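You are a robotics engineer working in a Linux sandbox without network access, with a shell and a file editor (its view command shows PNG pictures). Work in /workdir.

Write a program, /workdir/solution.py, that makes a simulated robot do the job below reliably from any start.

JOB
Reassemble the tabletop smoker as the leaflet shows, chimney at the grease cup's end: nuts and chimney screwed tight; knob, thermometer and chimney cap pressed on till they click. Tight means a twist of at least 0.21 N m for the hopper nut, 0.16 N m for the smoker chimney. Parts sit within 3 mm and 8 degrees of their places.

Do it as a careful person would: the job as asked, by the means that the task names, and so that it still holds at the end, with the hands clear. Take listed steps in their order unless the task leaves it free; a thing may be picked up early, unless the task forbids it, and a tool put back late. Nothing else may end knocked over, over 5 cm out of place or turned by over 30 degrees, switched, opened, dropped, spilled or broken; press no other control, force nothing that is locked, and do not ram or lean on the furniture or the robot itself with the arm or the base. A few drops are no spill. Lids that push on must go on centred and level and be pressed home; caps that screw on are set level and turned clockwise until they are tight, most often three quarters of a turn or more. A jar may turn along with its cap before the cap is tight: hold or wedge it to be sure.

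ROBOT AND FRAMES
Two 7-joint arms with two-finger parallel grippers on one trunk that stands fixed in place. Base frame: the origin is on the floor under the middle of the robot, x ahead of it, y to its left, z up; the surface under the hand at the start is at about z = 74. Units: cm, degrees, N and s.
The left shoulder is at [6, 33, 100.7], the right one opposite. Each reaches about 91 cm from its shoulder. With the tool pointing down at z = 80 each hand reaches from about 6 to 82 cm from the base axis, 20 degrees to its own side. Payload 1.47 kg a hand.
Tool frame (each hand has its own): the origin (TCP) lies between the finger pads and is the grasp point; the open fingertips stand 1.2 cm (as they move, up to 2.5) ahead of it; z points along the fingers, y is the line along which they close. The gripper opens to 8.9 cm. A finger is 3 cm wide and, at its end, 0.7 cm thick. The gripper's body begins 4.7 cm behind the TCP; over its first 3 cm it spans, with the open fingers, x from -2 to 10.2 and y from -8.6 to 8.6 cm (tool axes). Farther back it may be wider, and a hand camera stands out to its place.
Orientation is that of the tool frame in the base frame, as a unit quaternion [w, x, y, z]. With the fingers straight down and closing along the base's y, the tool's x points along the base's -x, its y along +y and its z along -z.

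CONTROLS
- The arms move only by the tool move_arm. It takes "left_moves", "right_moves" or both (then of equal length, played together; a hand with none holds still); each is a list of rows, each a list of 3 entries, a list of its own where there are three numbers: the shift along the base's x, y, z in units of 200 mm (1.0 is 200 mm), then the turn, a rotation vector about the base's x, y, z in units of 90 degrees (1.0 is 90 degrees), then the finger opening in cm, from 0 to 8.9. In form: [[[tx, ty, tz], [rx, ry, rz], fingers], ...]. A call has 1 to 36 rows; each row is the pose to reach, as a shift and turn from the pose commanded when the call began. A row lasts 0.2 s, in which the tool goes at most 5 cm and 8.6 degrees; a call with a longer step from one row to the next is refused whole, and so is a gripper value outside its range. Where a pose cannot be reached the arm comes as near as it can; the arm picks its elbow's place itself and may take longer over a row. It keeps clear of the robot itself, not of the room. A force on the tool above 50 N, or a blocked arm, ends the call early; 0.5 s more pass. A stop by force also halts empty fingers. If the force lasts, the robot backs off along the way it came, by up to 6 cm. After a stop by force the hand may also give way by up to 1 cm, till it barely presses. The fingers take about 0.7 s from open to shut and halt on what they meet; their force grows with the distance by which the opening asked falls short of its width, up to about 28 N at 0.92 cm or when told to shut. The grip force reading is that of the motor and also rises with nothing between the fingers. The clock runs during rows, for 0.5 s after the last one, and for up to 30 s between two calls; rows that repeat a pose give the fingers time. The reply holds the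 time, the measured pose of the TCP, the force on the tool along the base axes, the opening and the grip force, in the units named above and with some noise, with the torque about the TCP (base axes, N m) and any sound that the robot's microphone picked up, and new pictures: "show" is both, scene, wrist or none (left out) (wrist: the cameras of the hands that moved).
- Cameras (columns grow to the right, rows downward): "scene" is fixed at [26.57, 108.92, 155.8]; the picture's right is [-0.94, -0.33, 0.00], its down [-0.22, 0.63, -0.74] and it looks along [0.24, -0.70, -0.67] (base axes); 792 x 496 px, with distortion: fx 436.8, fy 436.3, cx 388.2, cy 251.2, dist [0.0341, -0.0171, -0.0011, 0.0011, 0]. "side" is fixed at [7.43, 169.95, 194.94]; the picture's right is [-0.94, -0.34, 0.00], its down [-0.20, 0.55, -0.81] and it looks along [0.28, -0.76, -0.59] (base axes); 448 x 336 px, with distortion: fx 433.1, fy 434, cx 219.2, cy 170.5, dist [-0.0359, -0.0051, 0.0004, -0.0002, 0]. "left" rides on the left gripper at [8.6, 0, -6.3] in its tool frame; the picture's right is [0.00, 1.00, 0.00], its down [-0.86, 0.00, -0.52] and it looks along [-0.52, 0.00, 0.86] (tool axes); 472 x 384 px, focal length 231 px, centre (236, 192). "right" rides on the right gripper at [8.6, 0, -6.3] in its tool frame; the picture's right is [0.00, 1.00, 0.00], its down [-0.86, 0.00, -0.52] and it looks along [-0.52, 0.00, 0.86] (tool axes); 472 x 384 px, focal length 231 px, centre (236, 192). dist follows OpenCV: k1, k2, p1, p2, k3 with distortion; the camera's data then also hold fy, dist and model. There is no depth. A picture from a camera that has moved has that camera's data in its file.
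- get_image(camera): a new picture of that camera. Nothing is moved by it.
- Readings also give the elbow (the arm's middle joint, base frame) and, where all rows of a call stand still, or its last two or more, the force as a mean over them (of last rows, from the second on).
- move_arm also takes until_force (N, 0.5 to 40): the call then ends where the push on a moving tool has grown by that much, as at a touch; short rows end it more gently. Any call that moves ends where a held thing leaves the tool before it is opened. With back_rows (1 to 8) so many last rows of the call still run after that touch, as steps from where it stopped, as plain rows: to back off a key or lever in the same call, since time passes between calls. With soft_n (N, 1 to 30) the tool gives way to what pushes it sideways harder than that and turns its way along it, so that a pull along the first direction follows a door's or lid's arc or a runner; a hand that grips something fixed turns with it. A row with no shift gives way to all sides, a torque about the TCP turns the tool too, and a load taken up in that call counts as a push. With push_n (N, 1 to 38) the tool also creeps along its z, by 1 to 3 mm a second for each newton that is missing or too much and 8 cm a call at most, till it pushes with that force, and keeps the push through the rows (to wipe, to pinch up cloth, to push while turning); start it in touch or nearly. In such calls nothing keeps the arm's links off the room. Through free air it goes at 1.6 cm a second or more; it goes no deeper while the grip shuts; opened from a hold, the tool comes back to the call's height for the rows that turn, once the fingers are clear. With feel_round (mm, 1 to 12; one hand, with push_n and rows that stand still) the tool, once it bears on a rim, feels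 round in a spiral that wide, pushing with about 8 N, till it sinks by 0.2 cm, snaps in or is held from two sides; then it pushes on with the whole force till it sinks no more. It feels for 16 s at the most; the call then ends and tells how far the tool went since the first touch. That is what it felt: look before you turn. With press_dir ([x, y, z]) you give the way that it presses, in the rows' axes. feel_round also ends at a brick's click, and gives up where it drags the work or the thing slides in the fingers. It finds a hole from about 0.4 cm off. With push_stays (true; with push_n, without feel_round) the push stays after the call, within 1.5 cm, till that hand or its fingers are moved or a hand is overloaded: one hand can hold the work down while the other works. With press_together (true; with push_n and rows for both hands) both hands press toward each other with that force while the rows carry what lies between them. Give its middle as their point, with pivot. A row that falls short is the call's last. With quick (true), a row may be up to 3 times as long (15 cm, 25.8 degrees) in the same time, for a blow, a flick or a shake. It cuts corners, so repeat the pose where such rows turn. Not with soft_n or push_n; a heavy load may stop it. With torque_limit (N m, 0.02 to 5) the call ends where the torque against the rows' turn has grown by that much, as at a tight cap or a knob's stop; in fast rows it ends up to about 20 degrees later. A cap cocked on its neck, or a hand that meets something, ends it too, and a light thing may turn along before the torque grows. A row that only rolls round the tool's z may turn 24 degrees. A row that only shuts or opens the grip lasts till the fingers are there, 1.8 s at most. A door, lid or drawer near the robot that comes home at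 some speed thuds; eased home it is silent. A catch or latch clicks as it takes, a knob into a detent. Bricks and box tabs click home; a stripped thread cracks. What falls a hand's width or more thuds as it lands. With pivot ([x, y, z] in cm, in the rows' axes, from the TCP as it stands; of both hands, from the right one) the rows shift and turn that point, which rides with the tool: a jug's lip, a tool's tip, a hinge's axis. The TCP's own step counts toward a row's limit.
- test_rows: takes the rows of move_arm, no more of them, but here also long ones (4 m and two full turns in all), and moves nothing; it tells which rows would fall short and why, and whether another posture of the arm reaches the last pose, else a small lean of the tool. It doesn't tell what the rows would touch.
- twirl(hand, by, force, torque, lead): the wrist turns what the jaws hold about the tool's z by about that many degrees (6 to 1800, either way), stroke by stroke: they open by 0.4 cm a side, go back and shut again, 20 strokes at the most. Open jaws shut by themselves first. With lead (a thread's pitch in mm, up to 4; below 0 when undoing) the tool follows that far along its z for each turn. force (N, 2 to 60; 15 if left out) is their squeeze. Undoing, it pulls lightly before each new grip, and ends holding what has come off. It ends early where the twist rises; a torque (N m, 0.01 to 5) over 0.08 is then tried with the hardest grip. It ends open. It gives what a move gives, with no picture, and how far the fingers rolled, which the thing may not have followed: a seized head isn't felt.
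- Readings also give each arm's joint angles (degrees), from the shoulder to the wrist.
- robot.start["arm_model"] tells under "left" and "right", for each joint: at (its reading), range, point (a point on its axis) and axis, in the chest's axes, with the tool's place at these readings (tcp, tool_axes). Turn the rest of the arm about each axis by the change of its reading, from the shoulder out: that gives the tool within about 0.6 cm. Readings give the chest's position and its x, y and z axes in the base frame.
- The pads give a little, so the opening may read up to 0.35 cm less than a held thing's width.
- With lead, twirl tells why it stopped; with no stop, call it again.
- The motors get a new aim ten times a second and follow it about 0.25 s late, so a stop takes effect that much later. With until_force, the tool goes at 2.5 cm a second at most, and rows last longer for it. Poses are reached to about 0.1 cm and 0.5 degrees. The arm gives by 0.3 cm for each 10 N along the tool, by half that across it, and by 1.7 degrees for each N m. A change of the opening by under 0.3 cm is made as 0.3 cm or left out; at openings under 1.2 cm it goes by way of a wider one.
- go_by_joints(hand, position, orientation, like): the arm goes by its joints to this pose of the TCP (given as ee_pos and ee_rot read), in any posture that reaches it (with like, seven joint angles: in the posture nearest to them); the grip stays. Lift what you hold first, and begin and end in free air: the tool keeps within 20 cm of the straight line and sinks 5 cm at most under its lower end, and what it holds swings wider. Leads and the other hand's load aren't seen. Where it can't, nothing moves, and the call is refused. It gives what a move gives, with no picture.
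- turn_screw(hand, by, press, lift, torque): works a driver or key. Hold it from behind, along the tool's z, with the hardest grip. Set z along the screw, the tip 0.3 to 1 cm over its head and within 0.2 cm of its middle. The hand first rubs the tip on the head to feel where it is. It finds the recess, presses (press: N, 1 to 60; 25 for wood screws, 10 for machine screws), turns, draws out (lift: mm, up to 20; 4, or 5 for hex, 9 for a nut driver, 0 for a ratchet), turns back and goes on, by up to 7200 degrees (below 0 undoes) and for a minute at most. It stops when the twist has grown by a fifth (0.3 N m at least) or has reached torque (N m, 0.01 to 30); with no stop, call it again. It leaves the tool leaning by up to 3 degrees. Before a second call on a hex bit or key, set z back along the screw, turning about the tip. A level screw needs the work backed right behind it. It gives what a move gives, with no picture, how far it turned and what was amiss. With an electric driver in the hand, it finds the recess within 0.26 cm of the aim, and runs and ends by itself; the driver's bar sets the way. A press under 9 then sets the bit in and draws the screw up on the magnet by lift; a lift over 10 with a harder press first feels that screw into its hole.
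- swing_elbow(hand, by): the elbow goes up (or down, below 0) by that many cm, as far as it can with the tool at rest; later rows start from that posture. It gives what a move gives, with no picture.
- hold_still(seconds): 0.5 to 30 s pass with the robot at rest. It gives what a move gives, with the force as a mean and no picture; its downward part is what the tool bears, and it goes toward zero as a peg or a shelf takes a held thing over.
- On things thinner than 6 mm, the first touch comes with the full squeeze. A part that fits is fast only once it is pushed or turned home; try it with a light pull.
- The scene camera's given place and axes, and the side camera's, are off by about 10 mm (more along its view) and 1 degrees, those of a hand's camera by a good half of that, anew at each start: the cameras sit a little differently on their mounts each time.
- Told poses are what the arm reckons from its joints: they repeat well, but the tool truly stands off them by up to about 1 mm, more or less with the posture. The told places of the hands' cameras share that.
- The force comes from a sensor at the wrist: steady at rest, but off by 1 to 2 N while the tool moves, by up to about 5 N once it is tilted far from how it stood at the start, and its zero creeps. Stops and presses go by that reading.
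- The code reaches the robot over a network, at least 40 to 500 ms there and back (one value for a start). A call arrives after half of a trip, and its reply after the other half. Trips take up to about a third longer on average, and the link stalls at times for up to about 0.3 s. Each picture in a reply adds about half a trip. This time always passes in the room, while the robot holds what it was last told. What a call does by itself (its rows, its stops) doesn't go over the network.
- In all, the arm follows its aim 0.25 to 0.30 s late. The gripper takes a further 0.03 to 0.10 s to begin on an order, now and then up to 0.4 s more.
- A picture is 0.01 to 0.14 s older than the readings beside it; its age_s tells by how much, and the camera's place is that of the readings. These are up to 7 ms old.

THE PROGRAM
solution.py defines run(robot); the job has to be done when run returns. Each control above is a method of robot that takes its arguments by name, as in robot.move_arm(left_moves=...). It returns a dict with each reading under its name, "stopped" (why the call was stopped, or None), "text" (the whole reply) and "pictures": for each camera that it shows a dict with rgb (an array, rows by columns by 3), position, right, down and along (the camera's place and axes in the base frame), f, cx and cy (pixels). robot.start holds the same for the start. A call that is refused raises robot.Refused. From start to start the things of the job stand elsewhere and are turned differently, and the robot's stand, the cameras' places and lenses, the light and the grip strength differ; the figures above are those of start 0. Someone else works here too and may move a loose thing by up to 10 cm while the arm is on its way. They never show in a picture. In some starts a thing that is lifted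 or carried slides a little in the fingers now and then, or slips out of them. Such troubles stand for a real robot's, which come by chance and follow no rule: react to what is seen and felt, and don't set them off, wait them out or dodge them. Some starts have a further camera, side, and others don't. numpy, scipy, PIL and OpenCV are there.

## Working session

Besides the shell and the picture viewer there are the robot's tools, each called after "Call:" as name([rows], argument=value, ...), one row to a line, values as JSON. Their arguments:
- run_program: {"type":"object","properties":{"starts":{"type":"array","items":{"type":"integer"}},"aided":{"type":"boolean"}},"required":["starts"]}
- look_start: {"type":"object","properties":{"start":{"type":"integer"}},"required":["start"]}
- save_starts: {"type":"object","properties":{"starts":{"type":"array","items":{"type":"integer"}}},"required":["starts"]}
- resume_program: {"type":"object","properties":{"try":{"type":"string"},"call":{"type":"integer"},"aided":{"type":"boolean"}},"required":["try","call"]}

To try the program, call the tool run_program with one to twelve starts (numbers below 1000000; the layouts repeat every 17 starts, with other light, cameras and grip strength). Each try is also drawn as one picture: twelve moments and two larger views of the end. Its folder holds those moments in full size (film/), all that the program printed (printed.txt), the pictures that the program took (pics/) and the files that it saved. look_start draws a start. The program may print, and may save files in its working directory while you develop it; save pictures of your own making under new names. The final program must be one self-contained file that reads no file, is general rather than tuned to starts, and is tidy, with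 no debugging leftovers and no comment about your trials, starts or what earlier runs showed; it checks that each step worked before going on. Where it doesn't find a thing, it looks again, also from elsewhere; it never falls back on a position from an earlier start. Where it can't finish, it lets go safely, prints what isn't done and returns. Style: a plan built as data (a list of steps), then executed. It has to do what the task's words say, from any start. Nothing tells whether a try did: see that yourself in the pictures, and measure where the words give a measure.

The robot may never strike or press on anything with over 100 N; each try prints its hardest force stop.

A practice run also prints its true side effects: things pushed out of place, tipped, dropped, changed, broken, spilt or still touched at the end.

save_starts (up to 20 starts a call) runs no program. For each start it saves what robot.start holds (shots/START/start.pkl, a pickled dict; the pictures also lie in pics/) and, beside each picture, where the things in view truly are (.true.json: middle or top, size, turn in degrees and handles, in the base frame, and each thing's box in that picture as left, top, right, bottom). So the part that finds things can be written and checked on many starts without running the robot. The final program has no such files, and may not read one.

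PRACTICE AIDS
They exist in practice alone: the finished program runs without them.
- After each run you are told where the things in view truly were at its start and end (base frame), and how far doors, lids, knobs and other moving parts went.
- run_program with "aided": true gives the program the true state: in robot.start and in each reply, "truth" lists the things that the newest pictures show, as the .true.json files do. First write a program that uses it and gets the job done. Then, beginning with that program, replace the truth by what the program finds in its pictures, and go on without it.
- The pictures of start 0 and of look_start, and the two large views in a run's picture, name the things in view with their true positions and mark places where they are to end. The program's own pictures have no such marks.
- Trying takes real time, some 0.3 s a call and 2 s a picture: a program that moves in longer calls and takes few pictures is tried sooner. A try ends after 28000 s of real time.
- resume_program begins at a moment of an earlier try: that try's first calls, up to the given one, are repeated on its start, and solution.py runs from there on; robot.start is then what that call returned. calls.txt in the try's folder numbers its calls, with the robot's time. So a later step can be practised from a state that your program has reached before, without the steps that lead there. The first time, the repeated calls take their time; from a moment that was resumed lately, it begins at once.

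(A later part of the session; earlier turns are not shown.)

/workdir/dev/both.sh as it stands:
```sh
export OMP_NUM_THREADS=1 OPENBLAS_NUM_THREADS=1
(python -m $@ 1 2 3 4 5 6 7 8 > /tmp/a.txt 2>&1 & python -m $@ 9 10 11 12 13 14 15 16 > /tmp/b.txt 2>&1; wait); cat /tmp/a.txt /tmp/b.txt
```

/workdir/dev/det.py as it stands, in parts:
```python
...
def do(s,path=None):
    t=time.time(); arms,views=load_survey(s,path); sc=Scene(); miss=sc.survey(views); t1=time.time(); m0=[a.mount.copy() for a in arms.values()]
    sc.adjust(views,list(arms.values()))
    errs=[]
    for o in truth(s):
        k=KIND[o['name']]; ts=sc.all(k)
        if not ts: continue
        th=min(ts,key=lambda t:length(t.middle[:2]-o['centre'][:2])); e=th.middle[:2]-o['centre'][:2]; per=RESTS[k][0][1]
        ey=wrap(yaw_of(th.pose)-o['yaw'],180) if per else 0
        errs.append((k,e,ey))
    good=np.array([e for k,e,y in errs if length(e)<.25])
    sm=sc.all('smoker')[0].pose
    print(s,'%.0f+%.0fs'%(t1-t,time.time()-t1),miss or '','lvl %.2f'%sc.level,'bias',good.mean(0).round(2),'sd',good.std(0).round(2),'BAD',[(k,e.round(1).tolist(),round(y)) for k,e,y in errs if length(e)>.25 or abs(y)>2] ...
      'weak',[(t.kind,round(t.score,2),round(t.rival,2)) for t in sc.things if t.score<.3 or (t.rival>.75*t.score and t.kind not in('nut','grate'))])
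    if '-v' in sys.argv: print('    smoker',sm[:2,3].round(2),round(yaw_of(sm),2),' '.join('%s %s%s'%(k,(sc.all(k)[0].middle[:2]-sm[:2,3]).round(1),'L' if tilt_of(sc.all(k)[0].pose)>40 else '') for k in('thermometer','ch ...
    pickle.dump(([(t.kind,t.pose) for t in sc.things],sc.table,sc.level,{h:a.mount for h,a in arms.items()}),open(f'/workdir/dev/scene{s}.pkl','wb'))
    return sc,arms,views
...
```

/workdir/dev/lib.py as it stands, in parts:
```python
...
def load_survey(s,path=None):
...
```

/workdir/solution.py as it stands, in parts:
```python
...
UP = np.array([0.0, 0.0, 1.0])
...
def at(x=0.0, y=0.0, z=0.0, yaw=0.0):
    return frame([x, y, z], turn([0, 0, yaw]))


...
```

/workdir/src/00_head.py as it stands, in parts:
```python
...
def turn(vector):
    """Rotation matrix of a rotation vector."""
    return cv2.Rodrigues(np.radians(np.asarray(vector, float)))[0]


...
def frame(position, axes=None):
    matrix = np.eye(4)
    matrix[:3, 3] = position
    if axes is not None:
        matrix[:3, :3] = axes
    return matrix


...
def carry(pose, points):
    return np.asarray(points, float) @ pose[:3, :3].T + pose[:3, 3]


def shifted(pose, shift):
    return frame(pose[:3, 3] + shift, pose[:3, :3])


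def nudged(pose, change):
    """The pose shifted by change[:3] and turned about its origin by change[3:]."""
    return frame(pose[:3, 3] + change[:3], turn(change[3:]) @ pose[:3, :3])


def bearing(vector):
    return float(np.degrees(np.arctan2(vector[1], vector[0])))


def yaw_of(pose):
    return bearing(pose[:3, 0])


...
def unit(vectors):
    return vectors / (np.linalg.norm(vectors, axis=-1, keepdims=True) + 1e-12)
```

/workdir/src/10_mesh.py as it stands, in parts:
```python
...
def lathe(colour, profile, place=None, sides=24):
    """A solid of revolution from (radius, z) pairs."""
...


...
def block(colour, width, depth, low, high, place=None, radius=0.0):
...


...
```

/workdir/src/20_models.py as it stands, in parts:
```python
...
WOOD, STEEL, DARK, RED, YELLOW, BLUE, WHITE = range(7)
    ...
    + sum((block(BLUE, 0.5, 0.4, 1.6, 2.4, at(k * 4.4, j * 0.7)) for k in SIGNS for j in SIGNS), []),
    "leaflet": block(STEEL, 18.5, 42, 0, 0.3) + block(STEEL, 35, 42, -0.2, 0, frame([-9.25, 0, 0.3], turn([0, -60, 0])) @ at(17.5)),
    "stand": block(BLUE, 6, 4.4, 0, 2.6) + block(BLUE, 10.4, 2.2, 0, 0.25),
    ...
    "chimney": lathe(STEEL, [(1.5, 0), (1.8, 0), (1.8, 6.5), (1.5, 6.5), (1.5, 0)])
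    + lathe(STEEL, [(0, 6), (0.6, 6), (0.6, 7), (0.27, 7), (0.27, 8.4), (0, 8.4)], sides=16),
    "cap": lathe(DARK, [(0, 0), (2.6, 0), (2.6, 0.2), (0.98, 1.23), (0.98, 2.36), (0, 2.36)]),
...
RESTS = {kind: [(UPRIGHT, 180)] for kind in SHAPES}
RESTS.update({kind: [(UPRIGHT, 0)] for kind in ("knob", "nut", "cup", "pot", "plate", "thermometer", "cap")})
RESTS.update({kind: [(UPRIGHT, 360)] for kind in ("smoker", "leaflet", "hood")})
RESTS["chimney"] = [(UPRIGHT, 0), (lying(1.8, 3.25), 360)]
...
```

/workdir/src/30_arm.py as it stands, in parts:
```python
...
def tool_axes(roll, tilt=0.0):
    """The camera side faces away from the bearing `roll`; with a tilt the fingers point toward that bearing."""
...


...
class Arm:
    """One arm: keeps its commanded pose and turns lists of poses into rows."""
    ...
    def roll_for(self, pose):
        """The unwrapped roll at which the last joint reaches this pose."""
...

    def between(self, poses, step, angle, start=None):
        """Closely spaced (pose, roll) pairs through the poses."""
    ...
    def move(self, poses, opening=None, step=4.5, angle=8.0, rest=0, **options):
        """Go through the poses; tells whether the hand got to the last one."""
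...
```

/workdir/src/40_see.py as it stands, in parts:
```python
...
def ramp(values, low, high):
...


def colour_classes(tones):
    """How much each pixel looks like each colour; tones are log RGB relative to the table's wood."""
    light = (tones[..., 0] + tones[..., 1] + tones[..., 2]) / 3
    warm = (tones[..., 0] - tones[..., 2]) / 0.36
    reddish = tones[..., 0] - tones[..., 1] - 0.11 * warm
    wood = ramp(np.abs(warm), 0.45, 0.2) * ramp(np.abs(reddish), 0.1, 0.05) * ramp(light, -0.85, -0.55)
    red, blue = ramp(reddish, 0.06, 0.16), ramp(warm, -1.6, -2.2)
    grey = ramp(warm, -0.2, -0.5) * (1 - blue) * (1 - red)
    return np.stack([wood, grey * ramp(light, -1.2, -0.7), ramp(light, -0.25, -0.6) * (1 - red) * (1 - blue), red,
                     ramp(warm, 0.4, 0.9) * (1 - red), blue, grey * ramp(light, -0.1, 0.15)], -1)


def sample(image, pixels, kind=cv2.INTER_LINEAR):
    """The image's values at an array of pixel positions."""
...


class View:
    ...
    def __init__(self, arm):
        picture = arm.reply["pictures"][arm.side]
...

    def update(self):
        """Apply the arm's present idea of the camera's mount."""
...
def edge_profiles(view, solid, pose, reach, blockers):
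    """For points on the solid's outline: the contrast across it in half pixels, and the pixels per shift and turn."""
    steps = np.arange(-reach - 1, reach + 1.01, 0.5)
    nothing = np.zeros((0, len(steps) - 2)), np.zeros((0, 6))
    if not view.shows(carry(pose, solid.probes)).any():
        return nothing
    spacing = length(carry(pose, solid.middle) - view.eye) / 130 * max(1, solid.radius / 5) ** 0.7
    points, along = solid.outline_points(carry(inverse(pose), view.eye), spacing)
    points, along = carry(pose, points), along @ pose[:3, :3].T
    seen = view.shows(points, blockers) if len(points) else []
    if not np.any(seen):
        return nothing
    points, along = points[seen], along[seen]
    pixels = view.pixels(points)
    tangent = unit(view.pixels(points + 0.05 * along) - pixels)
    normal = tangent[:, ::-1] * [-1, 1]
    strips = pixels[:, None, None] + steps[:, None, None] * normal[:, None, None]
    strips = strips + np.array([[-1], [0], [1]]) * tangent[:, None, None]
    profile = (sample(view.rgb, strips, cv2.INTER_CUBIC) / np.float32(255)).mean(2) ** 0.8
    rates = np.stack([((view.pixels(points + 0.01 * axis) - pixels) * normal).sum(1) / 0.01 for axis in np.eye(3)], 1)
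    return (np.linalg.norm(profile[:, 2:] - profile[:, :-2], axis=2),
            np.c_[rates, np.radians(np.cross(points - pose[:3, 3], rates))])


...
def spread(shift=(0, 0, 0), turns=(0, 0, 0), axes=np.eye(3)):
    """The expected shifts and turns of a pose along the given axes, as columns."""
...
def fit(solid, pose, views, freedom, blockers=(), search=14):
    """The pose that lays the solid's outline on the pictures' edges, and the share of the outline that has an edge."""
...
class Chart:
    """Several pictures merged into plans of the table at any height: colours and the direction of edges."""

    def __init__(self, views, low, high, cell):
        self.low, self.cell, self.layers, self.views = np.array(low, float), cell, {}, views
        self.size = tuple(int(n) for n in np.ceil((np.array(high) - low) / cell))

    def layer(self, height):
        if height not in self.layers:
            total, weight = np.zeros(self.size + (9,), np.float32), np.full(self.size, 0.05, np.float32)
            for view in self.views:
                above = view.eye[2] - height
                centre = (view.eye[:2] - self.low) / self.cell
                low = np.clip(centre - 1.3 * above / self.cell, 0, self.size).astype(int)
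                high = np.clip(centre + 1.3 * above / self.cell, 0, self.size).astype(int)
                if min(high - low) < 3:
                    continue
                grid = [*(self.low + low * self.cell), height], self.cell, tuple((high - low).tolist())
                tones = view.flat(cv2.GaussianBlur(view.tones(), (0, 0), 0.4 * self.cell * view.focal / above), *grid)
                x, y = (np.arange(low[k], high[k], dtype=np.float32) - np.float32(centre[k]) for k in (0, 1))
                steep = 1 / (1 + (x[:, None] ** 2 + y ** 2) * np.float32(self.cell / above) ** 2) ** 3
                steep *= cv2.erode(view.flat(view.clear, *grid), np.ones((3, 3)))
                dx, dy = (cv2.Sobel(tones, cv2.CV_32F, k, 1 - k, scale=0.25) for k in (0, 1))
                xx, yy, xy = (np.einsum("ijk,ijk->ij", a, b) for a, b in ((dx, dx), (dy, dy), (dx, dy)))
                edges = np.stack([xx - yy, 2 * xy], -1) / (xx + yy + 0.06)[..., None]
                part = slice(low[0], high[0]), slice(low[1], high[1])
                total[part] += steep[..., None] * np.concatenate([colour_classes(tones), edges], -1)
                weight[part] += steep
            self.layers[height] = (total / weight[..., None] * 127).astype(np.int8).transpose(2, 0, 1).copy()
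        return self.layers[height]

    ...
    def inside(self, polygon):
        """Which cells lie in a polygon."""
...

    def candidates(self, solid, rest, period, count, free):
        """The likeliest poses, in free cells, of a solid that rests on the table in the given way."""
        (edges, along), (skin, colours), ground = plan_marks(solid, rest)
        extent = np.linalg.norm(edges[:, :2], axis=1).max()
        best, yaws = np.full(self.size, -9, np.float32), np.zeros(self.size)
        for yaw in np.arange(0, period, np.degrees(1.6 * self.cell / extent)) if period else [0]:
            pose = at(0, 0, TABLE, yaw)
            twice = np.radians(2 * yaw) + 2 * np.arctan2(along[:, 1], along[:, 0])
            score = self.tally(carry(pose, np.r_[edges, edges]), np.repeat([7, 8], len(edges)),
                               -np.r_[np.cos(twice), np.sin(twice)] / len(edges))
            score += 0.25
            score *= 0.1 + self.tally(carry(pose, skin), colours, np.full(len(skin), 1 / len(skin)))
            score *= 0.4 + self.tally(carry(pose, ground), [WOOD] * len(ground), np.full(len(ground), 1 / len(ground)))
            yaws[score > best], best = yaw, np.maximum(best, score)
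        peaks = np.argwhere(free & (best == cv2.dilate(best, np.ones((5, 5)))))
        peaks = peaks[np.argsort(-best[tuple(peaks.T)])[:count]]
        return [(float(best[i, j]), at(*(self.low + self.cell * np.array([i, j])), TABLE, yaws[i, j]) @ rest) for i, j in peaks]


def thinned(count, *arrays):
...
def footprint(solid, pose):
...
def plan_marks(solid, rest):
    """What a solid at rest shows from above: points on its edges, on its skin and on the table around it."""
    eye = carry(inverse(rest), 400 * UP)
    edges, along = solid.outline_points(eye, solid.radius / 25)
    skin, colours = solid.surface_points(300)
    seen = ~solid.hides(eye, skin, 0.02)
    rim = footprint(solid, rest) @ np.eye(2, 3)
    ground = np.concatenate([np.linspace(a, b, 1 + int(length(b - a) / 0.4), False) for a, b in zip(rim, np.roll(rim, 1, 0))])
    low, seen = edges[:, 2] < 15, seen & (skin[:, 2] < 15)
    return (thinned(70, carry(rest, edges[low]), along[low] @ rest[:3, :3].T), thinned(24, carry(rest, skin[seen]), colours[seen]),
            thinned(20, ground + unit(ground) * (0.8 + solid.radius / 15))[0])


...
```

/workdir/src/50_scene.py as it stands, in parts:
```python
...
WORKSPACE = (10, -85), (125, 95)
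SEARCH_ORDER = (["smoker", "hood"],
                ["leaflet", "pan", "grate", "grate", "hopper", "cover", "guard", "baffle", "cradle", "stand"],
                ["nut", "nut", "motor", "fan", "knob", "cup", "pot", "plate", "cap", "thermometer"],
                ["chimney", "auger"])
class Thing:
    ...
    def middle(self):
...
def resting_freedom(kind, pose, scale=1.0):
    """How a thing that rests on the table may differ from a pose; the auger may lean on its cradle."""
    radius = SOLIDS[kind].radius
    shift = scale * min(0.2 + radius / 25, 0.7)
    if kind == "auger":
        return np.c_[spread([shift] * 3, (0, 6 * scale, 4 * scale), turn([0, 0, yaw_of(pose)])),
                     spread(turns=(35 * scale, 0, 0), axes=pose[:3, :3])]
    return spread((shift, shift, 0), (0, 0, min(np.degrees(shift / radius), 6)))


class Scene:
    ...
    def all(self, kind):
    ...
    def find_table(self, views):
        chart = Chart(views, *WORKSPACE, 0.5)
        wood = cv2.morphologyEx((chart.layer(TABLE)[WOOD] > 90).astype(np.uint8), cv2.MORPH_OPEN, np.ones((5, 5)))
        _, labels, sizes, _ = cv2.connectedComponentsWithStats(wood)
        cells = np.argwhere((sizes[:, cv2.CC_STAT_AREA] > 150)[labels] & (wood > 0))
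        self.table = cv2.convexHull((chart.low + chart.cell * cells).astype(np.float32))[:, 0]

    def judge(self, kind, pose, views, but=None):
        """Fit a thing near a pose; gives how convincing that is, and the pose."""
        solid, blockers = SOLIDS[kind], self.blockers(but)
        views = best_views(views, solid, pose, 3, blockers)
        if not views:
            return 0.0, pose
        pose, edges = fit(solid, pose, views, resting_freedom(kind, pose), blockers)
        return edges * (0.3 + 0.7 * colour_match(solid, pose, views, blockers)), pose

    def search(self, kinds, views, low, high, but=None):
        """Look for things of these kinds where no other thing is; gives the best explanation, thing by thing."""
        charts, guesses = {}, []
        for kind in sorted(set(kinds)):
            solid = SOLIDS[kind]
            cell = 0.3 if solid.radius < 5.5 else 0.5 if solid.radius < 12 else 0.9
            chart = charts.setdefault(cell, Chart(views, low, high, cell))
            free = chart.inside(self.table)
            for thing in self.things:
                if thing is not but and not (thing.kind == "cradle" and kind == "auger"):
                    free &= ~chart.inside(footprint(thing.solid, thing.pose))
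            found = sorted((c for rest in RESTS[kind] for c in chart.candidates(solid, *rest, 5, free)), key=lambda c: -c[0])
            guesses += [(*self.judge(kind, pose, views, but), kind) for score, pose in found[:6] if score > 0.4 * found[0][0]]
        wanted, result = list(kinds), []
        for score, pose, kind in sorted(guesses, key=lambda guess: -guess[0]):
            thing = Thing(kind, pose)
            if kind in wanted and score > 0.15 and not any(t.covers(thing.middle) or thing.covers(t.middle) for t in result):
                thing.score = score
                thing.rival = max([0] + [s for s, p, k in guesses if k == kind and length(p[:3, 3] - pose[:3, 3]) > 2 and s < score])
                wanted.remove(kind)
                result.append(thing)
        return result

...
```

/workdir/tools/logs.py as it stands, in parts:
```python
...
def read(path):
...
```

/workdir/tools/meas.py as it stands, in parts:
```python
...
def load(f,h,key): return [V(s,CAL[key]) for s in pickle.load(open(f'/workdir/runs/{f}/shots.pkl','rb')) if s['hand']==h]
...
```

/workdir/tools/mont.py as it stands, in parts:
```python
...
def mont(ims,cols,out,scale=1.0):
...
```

View /workdir/v/a.png

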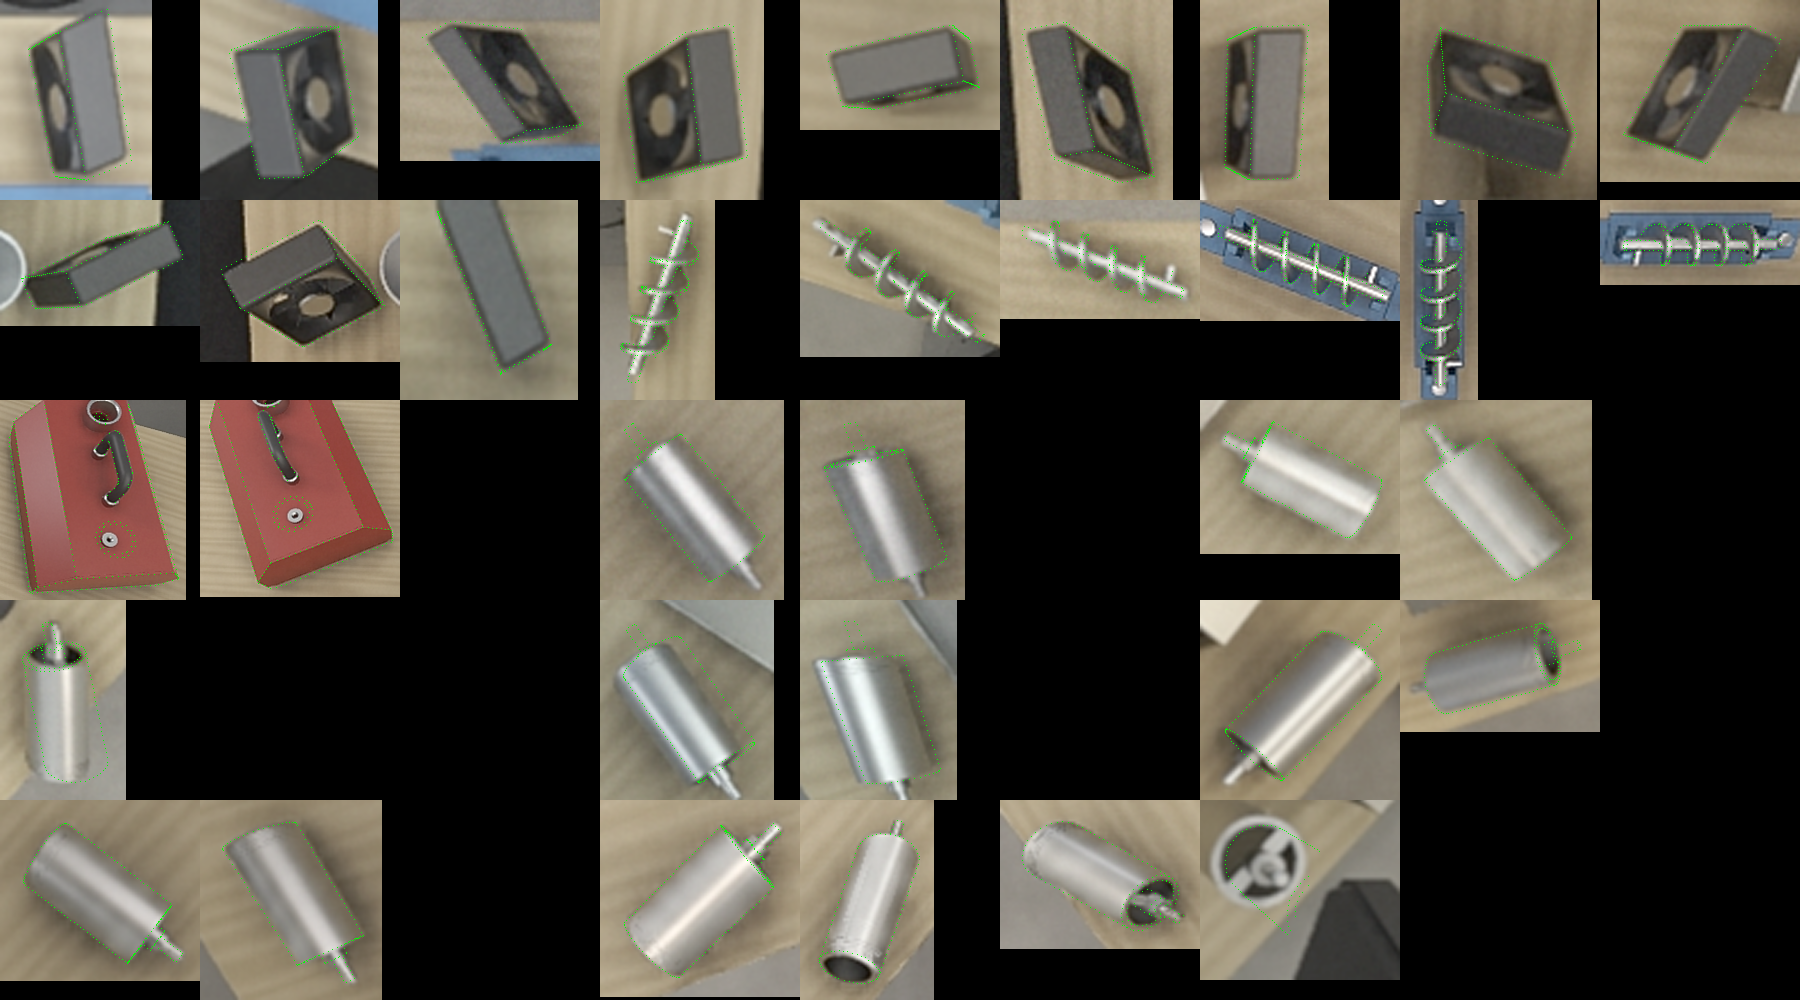

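```bash
cd /workdir && python - <<'E'
s=open('src/40_see.py').read()
s=s.replace('''    return np.stack([wood, grey * ramp(light, -1.2, -0.7), ramp(light, -0.25, -0.6) * (1 - red) * (1 - blue), red,
''','''    dark = np.maximum(ramp(light, -0.25, -0.6) * (1 - red) * (1 - blue), grey * ramp(light, 0.1, -0.25))
    return np.stack([np.maximum(wood, blue), grey * ramp(light, -1.2, -0.7), dark, red,
''')
s=s.replace('''    def __init__(self, views, low, high, cell):
        self.low, self.cell, self.layers, self.views = np.array(low, float), cell, {}, views
        self.size = tuple(int(n) for n in np.ceil((np.array(high) - low) / cell))
''','''    def __init__(self, views, low, high, cell):
        self.low, self.cell, self.layers, self.views = np.array(low, float), cell, {}, views
        self.size = tuple(int(n) for n in np.ceil((np.array(high) - low) / cell))
        self.free = np.ones(self.size, bool)
''')
s=s.replace('''            self.layers[height] = (total / weight[..., None] * 127).astype(np.int8).transpose(2, 0, 1).copy()
''','''            total /= weight[..., None]
            total[~self.free] = 0.6 * np.eye(9)[WOOD]
            self.layers[height] = (total * 127).astype(np.int8).transpose(2, 0, 1).copy()
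''')
s=s.replace("def candidates(self, solid, rest, period, count, free):","def candidates(self, solid, rest, period, count):").replace("np.argwhere(free & (best","np.argwhere(self.free & (best")
s=s.replace("edges[:, 2] < 15, seen & (skin[:, 2] < 15)","edges[:, 2] < 14, seen & (skin[:, 2] < 14)")
s=s.replace('''    profile = (sample(view.rgb, strips, cv2.INTER_CUBIC) / np.float32(255)).mean(2) ** 0.8
''','''    profile = (sample(view.rgb, strips, cv2.INTER_CUBIC) / np.float32(255)).mean(2) ** 0.8
    profile += 1.5 * (profile - profile.mean(2, keepdims=True))
''')
open('src/40_see.py','w').write(s)
s=open('src/20_models.py').read()
s=s.replace('''block(STEEL, 18.5, 42, 0, 0.3) + block(STEEL, 35, 42, -0.2, 0, frame([-9.25, 0, 0.3], turn([0, -60, 0])) @ at(17.5)),''','''block(STEEL, 18.5, 42, 0, 0.3, at(9.25))
    + block(STEEL, 35, 42, -0.2, 0, frame(0.3 * UP, turn([0, -60, 0])) @ at(17.5)),''')
s=s.replace('''    + lathe(STEEL, [(0, 6), (0.6, 6),''','''    + block(STEEL, 0.8, 3, 6.1, 6.4)[:0] + lathe(STEEL, [(0, 6), (0.6, 6),''') if 0 else s
open('src/20_models.py','w').write(s)
s=open('src/50_scene.py').read()
s=s.replace('''        return np.c_[spread([shift] * 3, (0, 6 * scale, 4 * scale), turn([0, 0, yaw_of(pose)])),
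                     spread(turns=(35 * scale, 0, 0), axes=pose[:3, :3])]
''','''        return np.c_[spread([shift] * 3, (0, 5 * scale, 3 * scale), turn([0, 0, yaw_of(pose)])),
                     np.kron([1, 200], pose[:3, 0]) * shift]
''')
s=s.replace('''        pose, edges = fit(solid, pose, views, resting_freedom(kind, pose), blockers)
        return''','''        pose, edges = fit(solid, pose, views, resting_freedom(kind, pose), blockers)
        if kind in ("auger", "leaflet"):
            pose, edges = fit(solid, pose, views, resting_freedom(kind, pose), blockers)
        return''')
a=s.index("            chart = charts.setdefault"); b=s.index("        wanted, result =")
s=s[:a]+'''            if cell not in charts:
                charts[cell] = chart = Chart(views, low, high, cell)
                chart.free = cv2.dilate(chart.inside(self.table).astype(np.uint8), np.ones((3, 3))) > 0
                for thing in self.things:
                    if thing is not but and thing.kind != "cradle":
                        chart.free &= ~chart.inside(footprint(thing.solid, thing.pose))
            found = sorted((c for rest in RESTS[kind] for c in charts[cell].candidates(solid, *rest, 5)), key=lambda c: -c[0])
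            poses = [pose for score, pose in found[:6] if score > 0.4 * found[0][0]]
            if kind in ("hood", "chimney"):
                poses += [nudged(pose, np.r_[2 * (carry(pose, 3.25 * UP) - pose[:3, 3]) * [1, 1, 0], 0, 0, 180]) for pose in poses]
            guesses += [(*self.judge(kind, pose, views, but), kind) for pose in poses]
'''+s[b:]
s=s.replace('''        wood = cv2.morphologyEx((chart.layer(TABLE)[WOOD] > 90).astype(np.uint8),''','''        wood = cv2.morphologyEx((chart.layer(TABLE)[WOOD] - chart.layer(TABLE)[BLUE] > 90).astype(np.uint8),''')
s=s.replace('''        self.table = cv2.convexHull((chart.low + chart.cell * cells).astype(np.float32))[:, 0]''','''        self.table = cv2.boxPoints(cv2.minAreaRect((chart.low + chart.cell * cells).astype(np.float32)))''')
s=s.replace('''(["smoker", "hood"],
                ["leaflet", "pan", "grate", "grate", "hopper", "cover", "guard", "baffle", "cradle", "stand"],''','''(["smoker", "hood"],
                ["leaflet", "pan", "grate", "grate", "hopper", "cover", "guard", "baffle", "cradle", "stand"],''')
open('src/50_scene.py','w').write(s)
s=open('dev/det.py').read()
s=s.replace("(sc.all(k)[0].middle[:2]-sm[:2,3]).round(1),'L'","((sc.all(k)[0].middle if k!='leaflet' else sc.all(k)[0].pose[:,3])[:2]-sm[:2,3]).round(1),round(yaw_of(sc.all(k)[0].pose)) if k=='leaflet' else 'L'")
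s=s.replace("'leaflet','stand') if sc.all(k)))","'leaflet') if sc.all(k)),(sc.table.min(0)-sm[:2,3]).round(),(sc.table.max(0)-sm[:2,3]).round())")
open('dev/det.py','w').write(s)
E
sh dev/both.sh dev.det -v
```

```text
1 11+2s  lvl 74.02 bias [-0.01 -0.02] sd [0.08 0.05] BAD [] weak [('chimney', 0.4, 0.34)]
    smoker [54.99 13.95] -90.04 thermometer [ 19.7 -10.5] chimney [-15.7  50.8]L cap [-5.3 54.8] leaflet [24.7 -8.5]2 [-29. -74.] [47. 62.]
2 12+2s ['leaflet'] lvl 73.95 bias [0.02 0.07] sd [0.05 0.06] BAD [('grate', [0.1, 0.3], 0)] weak [('chimney', 0.54, 0.43)]
    smoker [65.07 19.  ] -90.17 thermometer [16.1 -0.4] chimney [-18.4  42.6]L cap [-5.6 55.3] [-30. -74.] [41. 62.]
3 12+1s ['leaflet'] lvl 73.98 bias [-0.01 -0.01] sd [0.06 0.09] BAD [] weak [('chimney', 0.58, 0.51)]
    smoker [65.08  8.95] -90.08 thermometer [17.9 -1.7] chimney [-20.6  41.9]L cap [-20.4  56.4] [-30. -73.] [41. 62.]
4 11+2s  lvl 74.03 bias [0.08 0.05] sd [0.06 0.05] BAD [] weak [('chimney', 0.45, 0.37)]
    smoker [55.05 14.04] -90.06 thermometer [18.2 -7.4] chimney [-22.7  45.5]L cap [ 6.7 37.3] leaflet [23.4 -3.9]0 [-30. -74.] [46. 61.]
5 11+2s  lvl 74.04 bias [0.06 0.  ] sd [0.05 0.09] BAD [] weak [('thermometer', 0.44, 0.35)]
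    smoker [50.02 18.99] -90.02 thermometer [ 17.8 -17.5] chimney [-23.4  42.5] cap [-18.5  53.6] leaflet [23.1 -3.4]0 [-30. -73.] [46. 62.]
6 12+2s  lvl 74.08 bias [-0.08  0.  ] sd [0.04 0.04] BAD [('auger', [40.1, -57.6], 23)] weak [('leaflet', 0.48, 0.41), ('cup', 0.34, 0.25), ('chimney', 0.51, 0.4), ('auger', 0.16, 0.15)]
    smoker [54.89  8.99] -90.07 thermometer [20.5 -7.1] chimney [-21.5  47.9]L cap [-12.2  55.7] leaflet [25.5 -5.6]-2 [-30. -74.] [47. 62.]
7 11+2s ['cradle'] lvl 73.95 bias [-0.04 -0.02] sd [0.07 0.07] BAD [] weak [('leaflet', 0.22, 0.19), ('chimney', 0.45, 0.37)]
    smoker [55.05 13.94] -90.13 thermometer [20.7  3.5] chimney [-17.6  40.3]L cap [-21.7  52.7] leaflet [ 47.9 -52.8]179 [-30. -74.] [46. 62.]
8 11+2s ['leaflet'] lvl 74.13 bias [ 0.04 -0.03] sd [0.07 0.06] BAD [] weak [('auger', 0.53, 0.44), ('chimney', 0.43, 0.4)]
    smoker [60.06 13.96] -90.08 thermometer [15.2  0.3] chimney [-18.3  43. ]L cap [-23.4  55. ] [-30. -73.] [46. 62.]
9 11+2s  lvl 73.97 bias [-0.04 -0.  ] sd [0.06 0.06] BAD [('fan', [-0.0, -0.0], -2)] weak [('chimney', 0.37, 0.33)]
    smoker [54.94 14.01] -90.02 thermometer [17.2 -6.1] chimney [-19.5  43.2]L cap [-0.2 54.3] leaflet [23.6 -6.5]5 [-30. -74.] [47. 61.]
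10 12+2s ['leaflet'] lvl 74.04 bias [-0.06 -0.04] sd [0.06 0.06] BAD [('auger', [-0.4, 0.2], 1)] weak [('chimney', 0.59, 0.49)]
    smoker [54.94 18.97] -90.01 thermometer [18.4  1.4] chimney [-18.2  55.6]L cap [-26.9  45.2] [-29. -74.] [47. 62.]
11 11+2s  lvl 74.06 bias [-0.06 -0.02] sd [0.06 0.07] BAD [('auger', [-0.4, -1.2], 0)] weak [('leaflet', 0.25, 0.25), ('thermometer', 0.16, 0.14), ('chimney', 0.27, 0.2)]
    smoker [59.91  9.  ] -90.0 thermometer [-20.6  41.3] chimney [ 30.2 -27.7]L cap [-1.5 54.6] leaflet [25.9  3.6]-179 [-30. -74.] [45. 62.]
12 11+2s ['leaflet'] lvl 73.93 bias [-0.05  0.04] sd [0.07 0.04] BAD [('auger', [0.1, 0.6], 0), ('pan', [-0.3, 0.1], 1), ('hood', [-0.3, 0.2], 0)] weak [('stand', 0.24, 0.13), ('thermometer', 0.3, 0.15), ('chimney', 0.4, 0.32)]
    smoker [69.91 19.08] -89.98 thermometer [ 16.2 -27.6] chimney [-26.2  24.4]L cap [-23.9  36.1] [-30. -74.] [36. 61.]
13 11+2s  lvl 73.94 bias [-0.08  0.05] sd [0.05 0.08] BAD [('auger', [0.3, -0.1], 2), ('grate', [-0.2, -0.1], 0)] weak [('chimney', 0.28, 0.26)]
    smoker [49.93 18.99] -90.01 thermometer [15.3  0.1] chimney [-27.8  52.4]L cap [-19.5  49.6] leaflet [24.4 -8.1]3 [-29. -73.] [47. 62.]
14 12+2s  lvl 73.99 bias [0.  0.1] sd [0.08 0.04] BAD [('auger', [-0.3, 0.3], 0), ('knob', [0.1, 0.2], 0)] weak [('chimney', 0.44, 0.36)]
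    smoker [50.01  9.11] -89.94 thermometer [ 16.7 -11.5] chimney [-4.7 53.8]L cap [-25.2  50.8] leaflet [22.3 -2.1]0 [-30. -74.] [46. 61.]
15 11+2s  lvl 74.09 bias [-0.09 -0.13] sd [0.07 0.07] BAD [('auger', [-0.3, -0.3], 0), ('pan', [0.0, -0.3], 0), ('grate', [-0.2, -0.1], 0)] weak [('leaflet', 0.36, 0.34)]
    smoker [54.94  8.82] -90.16 thermometer [ 16.5 -12.9] chimney [-25.9  45.9]L cap [-12.3  52. ] leaflet [24.2 -7. ]2 [-29. -73.] [47. 62.]
16 11+1s ['leaflet'] lvl 74.04 bias [0.01 0.02] sd [0.05 0.09] BAD [] weak [('chimney', 0.44, 0.41)]
    smoker [65.06  4.03] -90.1 thermometer [18.9 -9.1] chimney [-22.2  54.1]L cap [-4.7 54.8] [-30. -74.] [39. 61.]
```

```bash
cd /workdir && python - <<'E'
s=open('src/40_see.py').read()
s=s.replace("thinned(20, ground + unit(ground) * (0.8 + solid.radius / 15))[0])","thinned(20, ground + unit(ground - ground.mean(0)) * (0.8 + solid.radius / 15))[0])")
open('src/40_see.py','w').write(s)
s=open('src/50_scene.py').read()
s=s.replace('''["leaflet", "pan", "grate", "grate", "hopper", "cover", "guard", "baffle", "cradle", "stand"],''','''["pan", "grate", "grate", "hopper", "cover", "guard", "baffle", "cradle", "stand"],
                ["leaflet"],''')
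open('src/50_scene.py','w').write(s)
E
cat >> dev/lib.py <<'E'
def scene(s):
    arms,views=load_survey(s); th,tb,lv,M=pickle.load(open(f'/workdir/dev/scene{s}.pkl','rb')); sc=Scene(); sc.things=[Thing(*t) for t in th]; sc.table=tb
    for h in arms: arms[h].mount=M[h]
    for v in views: v.update()
    return sc,arms,views
E
cat > dev/t.py <<'E'
from dev.lib import *
ims=[]
for s in (2,7,8,10,11,12):
    sc,arms,views=scene(s); sc.things=[t for t in sc.things if t.kind in SEARCH_ORDER[0]+SEARCH_ORDER[1]]
    c=Chart(views,sc.table.min(0)-6,sc.table.max(0)+6,.9); c.free=c.inside(sc.table)
    for t in sc.things: c.free&=~c.inside(footprint(t.solid,t.pose))
    sm=sc.all('smoker')[0].pose
    print(s,[(round(x,2),(p[:2,3]-sm[:2,3]).round(1).tolist(),round(yaw_of(p)),round(sc.judge('leaflet',p,views)[0],2)) for x,p in c.candidates(SOLIDS['leaflet'],np.eye(4),360,4)])
    ims+=[(c.layer(74+h)[k].astype(int)*2 if k<7 else c.layer(74+h)[k].astype(int)+127).astype(np.uint8)[::-1,::-1] for h,k in((0,0),(0,1),(9,1),(9,7))]
mont(ims,4,'v/a.png',1.6)
E
python -m dev.t
```

```text
2 [(0.42, [22.1, -4.3], 4, 0.49), (0.36, [-3.1, 61.4], -91, 0.19), (0.36, [10.4, 61.4], -91, 0.13), (0.36, [0.5, 61.4], -91, 0.21)]
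7 [(0.62, [26.5, -8.8], 0, 0.52), (0.45, [38.2, -10.6], 170, 0.2), (0.41, [46.3, -48.4], -179, 0.2), (0.41, [46.3, -54.7], -179, 0.2)]
8 [(0.49, [23.8, -6.6], 0, 0.53), (0.39, [23.8, 2.4], -179, 0.32), (0.37, [36.4, -8.4], 173, 0.21), (0.35, [33.7, -7.5], 173, 0.19)]
10 [(0.46, [37.5, -15.2], 170, 0.19), (0.46, [24.9, -16.1], 4, 0.56), (0.4, [46.5, 30.7], -179, 0.12), (0.39, [46.5, 34.3], -179, 0.1)]
11 [(0.46, [26.7, -9.7], 0, 0.52), (0.41, [26.7, 2.9], -179, 0.27), (0.35, [26.7, -16.9], 0, 0.36), (0.35, [26.7, -1.6], -179, 0.2)]
12 [(0.41, [26.2, -4.9], -179, 0.28), (0.3, [10.9, 61.7], -91, 0.1), (0.29, [16.3, 61.7], -91, 0.11), (0.28, [26.2, 6.8], -179, 0.1)]
```

View /workdir/v/a.png

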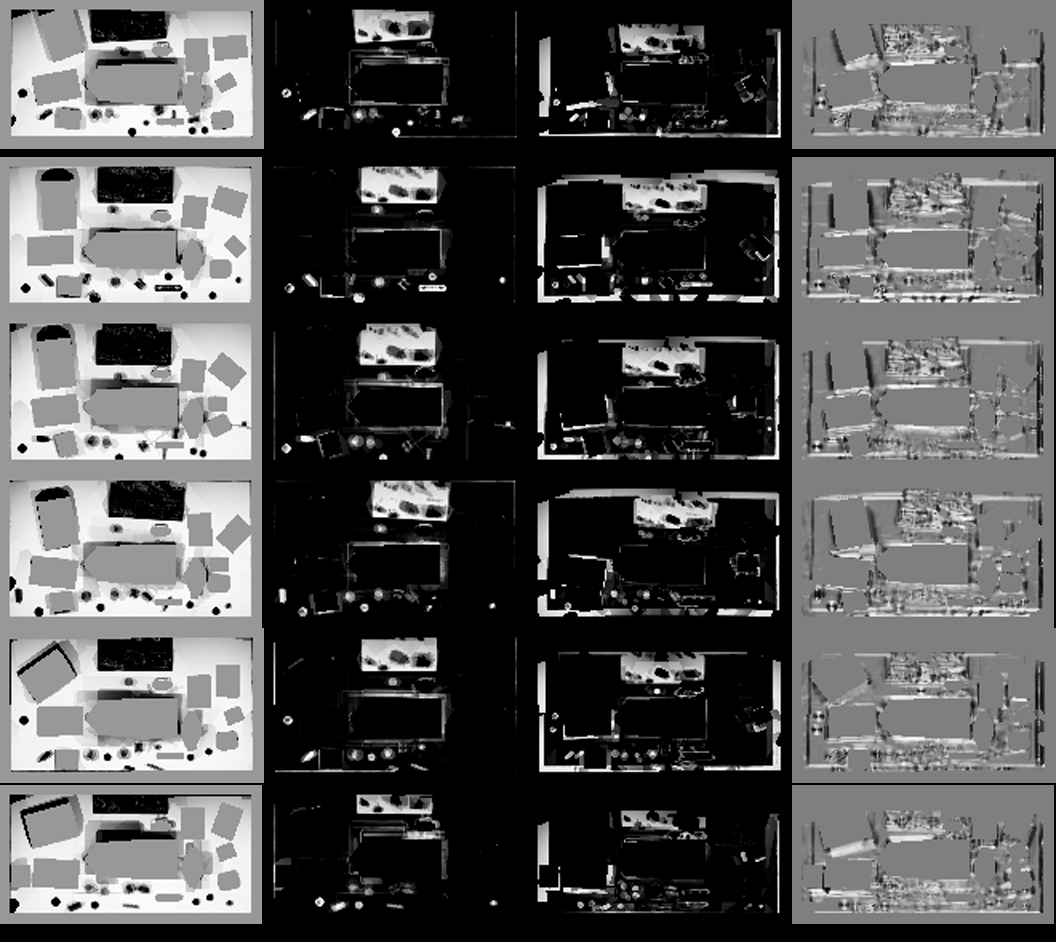

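```bash
cd /workdir && python - <<'E'
s=open('src/20_models.py').read()
s=s.replace('''for kind in ("smoker", "leaflet", "hood")})''','''for kind in ("smoker", "hood")})
RESTS["leaflet"] = [(at(yaw=-40), 80)]''')
open('src/20_models.py','w').write(s)
E
cat > dev/e2.py <<'E'
def run(robot):
    import pickle
    rng=np.random.default_rng(int(abs(robot.start['left_ee_pos'][1])*100)); out=[]
    arms={s:Arm(robot,s) for s in('left','right')}
    Q=dict(step=7,angle=15,quick=True)
    for a in arms.values(): a.move([frame([40,a.sign*45,105],tool_axes(180))],**Q)
    for i in range(420):
        a=arms[('left','right')[i%2]]
        mode=rng.integers(3)
        while True:
            x,y=rng.uniform(20,95),rng.uniform(-65,75); r=np.hypot(x-6,y-a.shoulder[1]); az=bearing([x-6,y-a.shoulder[1]])
            if (mode==0 and r<38) or (mode==1 and 62<r<88) or (mode==2 and r<70): break
        z=rng.choice([76,78,84,90,97,104]) if x>45 else rng.choice([76,78,84,90])
        tilt=rng.choice([0,0,15,30,45,55]); d=az+rng.uniform(-60,60) if mode==1 else rng.uniform(0,360)
        axes=tool_axes(d,tilt) if rng.random()<.5 else tool_axes(d+180,-tilt)
        P=frame([x,y,z],axes); path=[p for p,_ in a.between([shifted(P,[0,0,4]),P],6,14)]
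        if len(path)>36: continue
        rows=[];last=a.aim;acc=np.zeros(3)
        try: rep=robot.test_rows(**a.rows(path)); txt=rep['text']
        except robot.Refused as e: txt='REF '+str(e)
        out.append((a.side,P,len(path),txt,a.roll_for(P)-az-180))
    pickle.dump(out,open('reach.pkl','wb'))
E
cat src/00_head.py src/30_arm.py dev/e2.py > solution.py
```

```text
(no output)
```

Call:
run_program(starts=[0,1,2])

```text
start 0: the program ran to its end; ended at 109 s after 424 calls; force stops 0; side effects: none; picture: runs/011_start0/film.png
truly, at the start (base frame, cm): pellet auger middle [47.4, -35.0, 75.2], turned 153.0 degrees; auger motor middle [38.9, 5.6, 76.3], turned -162.0 degrees; draft fan middle [34.5, 31.6, 76.8], turned -61.0 degrees; small pellet hopper middle [55.1, -21.6, 78.5], turned -97.0 degrees; hopper guard middle [60.6, -43.6, 75.2], turned 112.0 degrees; hopper cover middle [40.2, -46.1, 75.5], turned 168.0 degrees; fire pot middle [35.1, 40.3, 75.8], turned -143.0 degrees; burn plate middle [37.4, 24.5, 76.0], turned -95.0 degrees; heat baffle middle [36.5, 51.9, 77.1], turned -176.0 degrees; small drip pan middle [53.0, 56.6, 74.9], turned -86.0 degrees; half grate middle [78.4, -22.4, 75.2], turned -89.0 degrees; half grate middle [84.3, -40.6, 75.2], turned -60.0 degrees; grease cup middle [43.5, 14.3, 76.4], turned 67.0 degrees; smoker hood middle [87.6, 59.6, 79.5], turned 59.0 degrees; control knob middle [51.9, -45.6, 74.9], turned 175.0 degrees; hopper nut middle [38.8, -26.6, 74.7], turned -100.0 degrees
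truly, at the end (base frame, cm): pellet auger middle [47.4, -35.0, 75.2], turned 153.0 degrees; auger motor middle [38.9, 5.6, 76.3], turned -162.0 degrees; draft fan middle [34.5, 31.6, 76.8], turned -61.0 degrees; small pellet hopper middle [55.1, -21.6, 78.5], turned -97.0 degrees; hopper guard middle [60.6, -43.6, 75.2], turned 112.0 degrees; hopper cover middle [40.2, -46.1, 75.5], turned 168.0 degrees; fire pot middle [35.1, 40.3, 75.8], turned -143.0 degrees; burn plate middle [37.4, 24.5, 76.0], turned -95.0 degrees; heat baffle middle [36.5, 51.9, 77.1], turned -176.0 degrees; small drip pan middle [53.0, 56.6, 74.9], turned -86.0 degrees; half grate middle [78.4, -22.4, 75.2], turned -89.0 degrees; half grate middle [84.3, -40.6, 75.2], turned -60.0 degrees; grease cup middle [43.5, 14.3, 76.4], turned 67.0 degrees; smoker hood middle [87.6, 59.6, 79.5], turned 59.0 degrees; control knob middle [51.9, -45.6, 74.9], turned 175.0 degrees; hopper nut middle [38.8, -26.6, 74.7], turned -100.0 degrees

start 1: the program ran to its end; ended at 108 s after 424 calls; force stops 0; side effects: none; picture: runs/011_start1/film.png
truly, at the start (base frame, cm): pellet auger middle [30.9, 0.1, 75.2], turned 106.0 degrees; auger motor middle [38.3, 5.4, 76.3], turned -118.0 degrees; draft fan middle [28.5, -13.4, 76.8], turned -159.0 degrees; small pellet hopper middle [51.1, -27.5, 78.5], turned -89.0 degrees; hopper guard middle [61.3, -41.4, 75.2], turned 14.0 degrees; hopper cover middle [44.7, -45.0, 75.5], turned 110.0 degrees; fire pot middle [35.8, 34.6, 75.8], turned 59.0 degrees; burn plate middle [28.7, 14.3, 76.0], turned -122.0 degrees; heat baffle middle [34.8, 49.5, 77.1], turned -80.0 degrees; small drip pan middle [54.7, 49.9, 74.9],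 turned -98.0 degrees; half grate middle [83.8, -27.7, 75.2], turned -21.0 degrees; half grate middle [78.9, -49.7, 75.2], turned 75.0 degrees; grease cup middle [31.0, 23.8, 76.4], turned -104.0 degrees; smoker hood middle [83.0, 50.4, 79.5], turned 12.0 degrees; control knob middle [30.3, -53.4, 74.9], turned 73.0 degrees; hopper nut middle [30.7, -33.8, 74.7], turned -161.0 degrees
truly, at the end (base frame, cm): pellet auger middle [30.9, 0.1, 75.2], turned 106.0 degrees; auger motor middle [38.3, 5.4, 76.3], turned -118.0 degrees; draft fan middle [28.5, -13.4, 76.8], turned -159.0 degrees; small pellet hopper middle [51.1, -27.5, 78.5], turned -89.0 degrees; hopper guard middle [61.3, -41.4, 75.2], turned 14.0 degrees; hopper cover middle [44.7, -45.0, 75.5], turned 110.0 degrees; fire pot middle [35.8, 34.6, 75.8], turned 59.0 degrees; burn plate middle [28.7, 14.3, 76.0], turned -122.0 degrees; heat baffle middle [34.8, 49.5, 77.1], turned -80.0 degrees; small drip pan middle [54.7, 49.9, 74.9], turned -98.0 degrees; half grate middle [83.8, -27.7, 75.2], turned -21.0 degrees; half grate middle [78.9, -49.7, 75.2], turned 75.0 degrees; grease cup middle [31.0, 23.8, 76.4], turned -104.0 degrees; smoker hood middle [83.0, 50.4, 79.5], turned 12.0 degrees; control knob middle [30.3, -53.4, 74.9], turned 73.0 degrees; hopper nut middle [30.7, -33.8, 74.7], turned -161.0 degrees

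start 2: the program ran to its end; ended at 78 s after 424 calls; force stops 0; side effects: none; picture: runs/011_start2/film.png
truly, at the start (base frame, cm): pellet auger middle [46.0, -10.7, 75.6], turned 1.0 degrees; auger motor middle [49.6, -2.4, 76.3], turned 27.0 degrees; draft fan middle [44.0, -22.2, 76.8], turned -77.0 degrees; small pellet hopper middle [58.6, -21.6, 78.5], turned -94.0 degrees; hopper guard middle [65.5, -40.0, 75.2], turned 118.0 degrees; hopper cover middle [44.2, -37.9, 75.5], turned 99.0 degrees; fire pot middle [47.2, 32.9, 75.8], turned 73.0 degrees; burn plate middle [37.8, 12.7, 76.0], turned 72.0 degrees; heat baffle middle [44.8, 47.7, 77.1], turned 85.0 degrees; small drip pan middle [62.8, 55.2, 74.9], turned -79.0 degrees; half grate middle [80.9, -23.6, 75.2], turned -90.0 degrees; half grate middle [85.1, -42.7, 75.2], turned 5.0 degrees; grease cup middle [47.2, 24.2, 76.4], turned -173.0 degrees; smoker hood middle [93.1, 52.3, 79.5], turned -163.0 degrees; control knob middle [42.7, 4.8, 74.9], turned 53.0 degrees; hopper nut middle [38.4, -21.1, 74.7], turned -3.0 degrees
truly, at the end (base frame, cm): pellet auger middle [46.0, -10.7, 75.6], turned 1.0 degrees; auger motor middle [49.6, -2.4, 76.3], turned 27.0 degrees; draft fan middle [44.0, -22.2, 76.8], turned -77.0 degrees; small pellet hopper middle [58.6, -21.6, 78.5], turned -94.0 degrees; hopper guard middle [65.5, -40.0, 75.2], turned 118.0 degrees; hopper cover middle [44.2, -37.9, 75.5], turned 99.0 degrees; fire pot middle [47.2, 32.9, 75.8], turned 73.0 degrees; burn plate middle [37.8, 12.7, 76.0], turned 72.0 degrees; heat baffle middle [44.8, 47.7, 77.1], turned 85.0 degrees; small drip pan middle [62.8, 55.2, 74.9], turned -79.0 degrees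; half grate middle [80.9, -23.6, 75.2], turned -90.0 degrees; half grate middle [85.1, -42.7, 75.2], turned 5.0 degrees; grease cup middle [47.2, 24.2, 76.4], turned -173.0 degrees; smoker hood middle [93.1, 52.3, 79.5], turned -163.0 degrees; control knob middle [42.7, 4.8, 74.9], turned 53.0 degrees; hopper nut middle [38.4, -21.1, 74.7], turned -3.0 degrees
```

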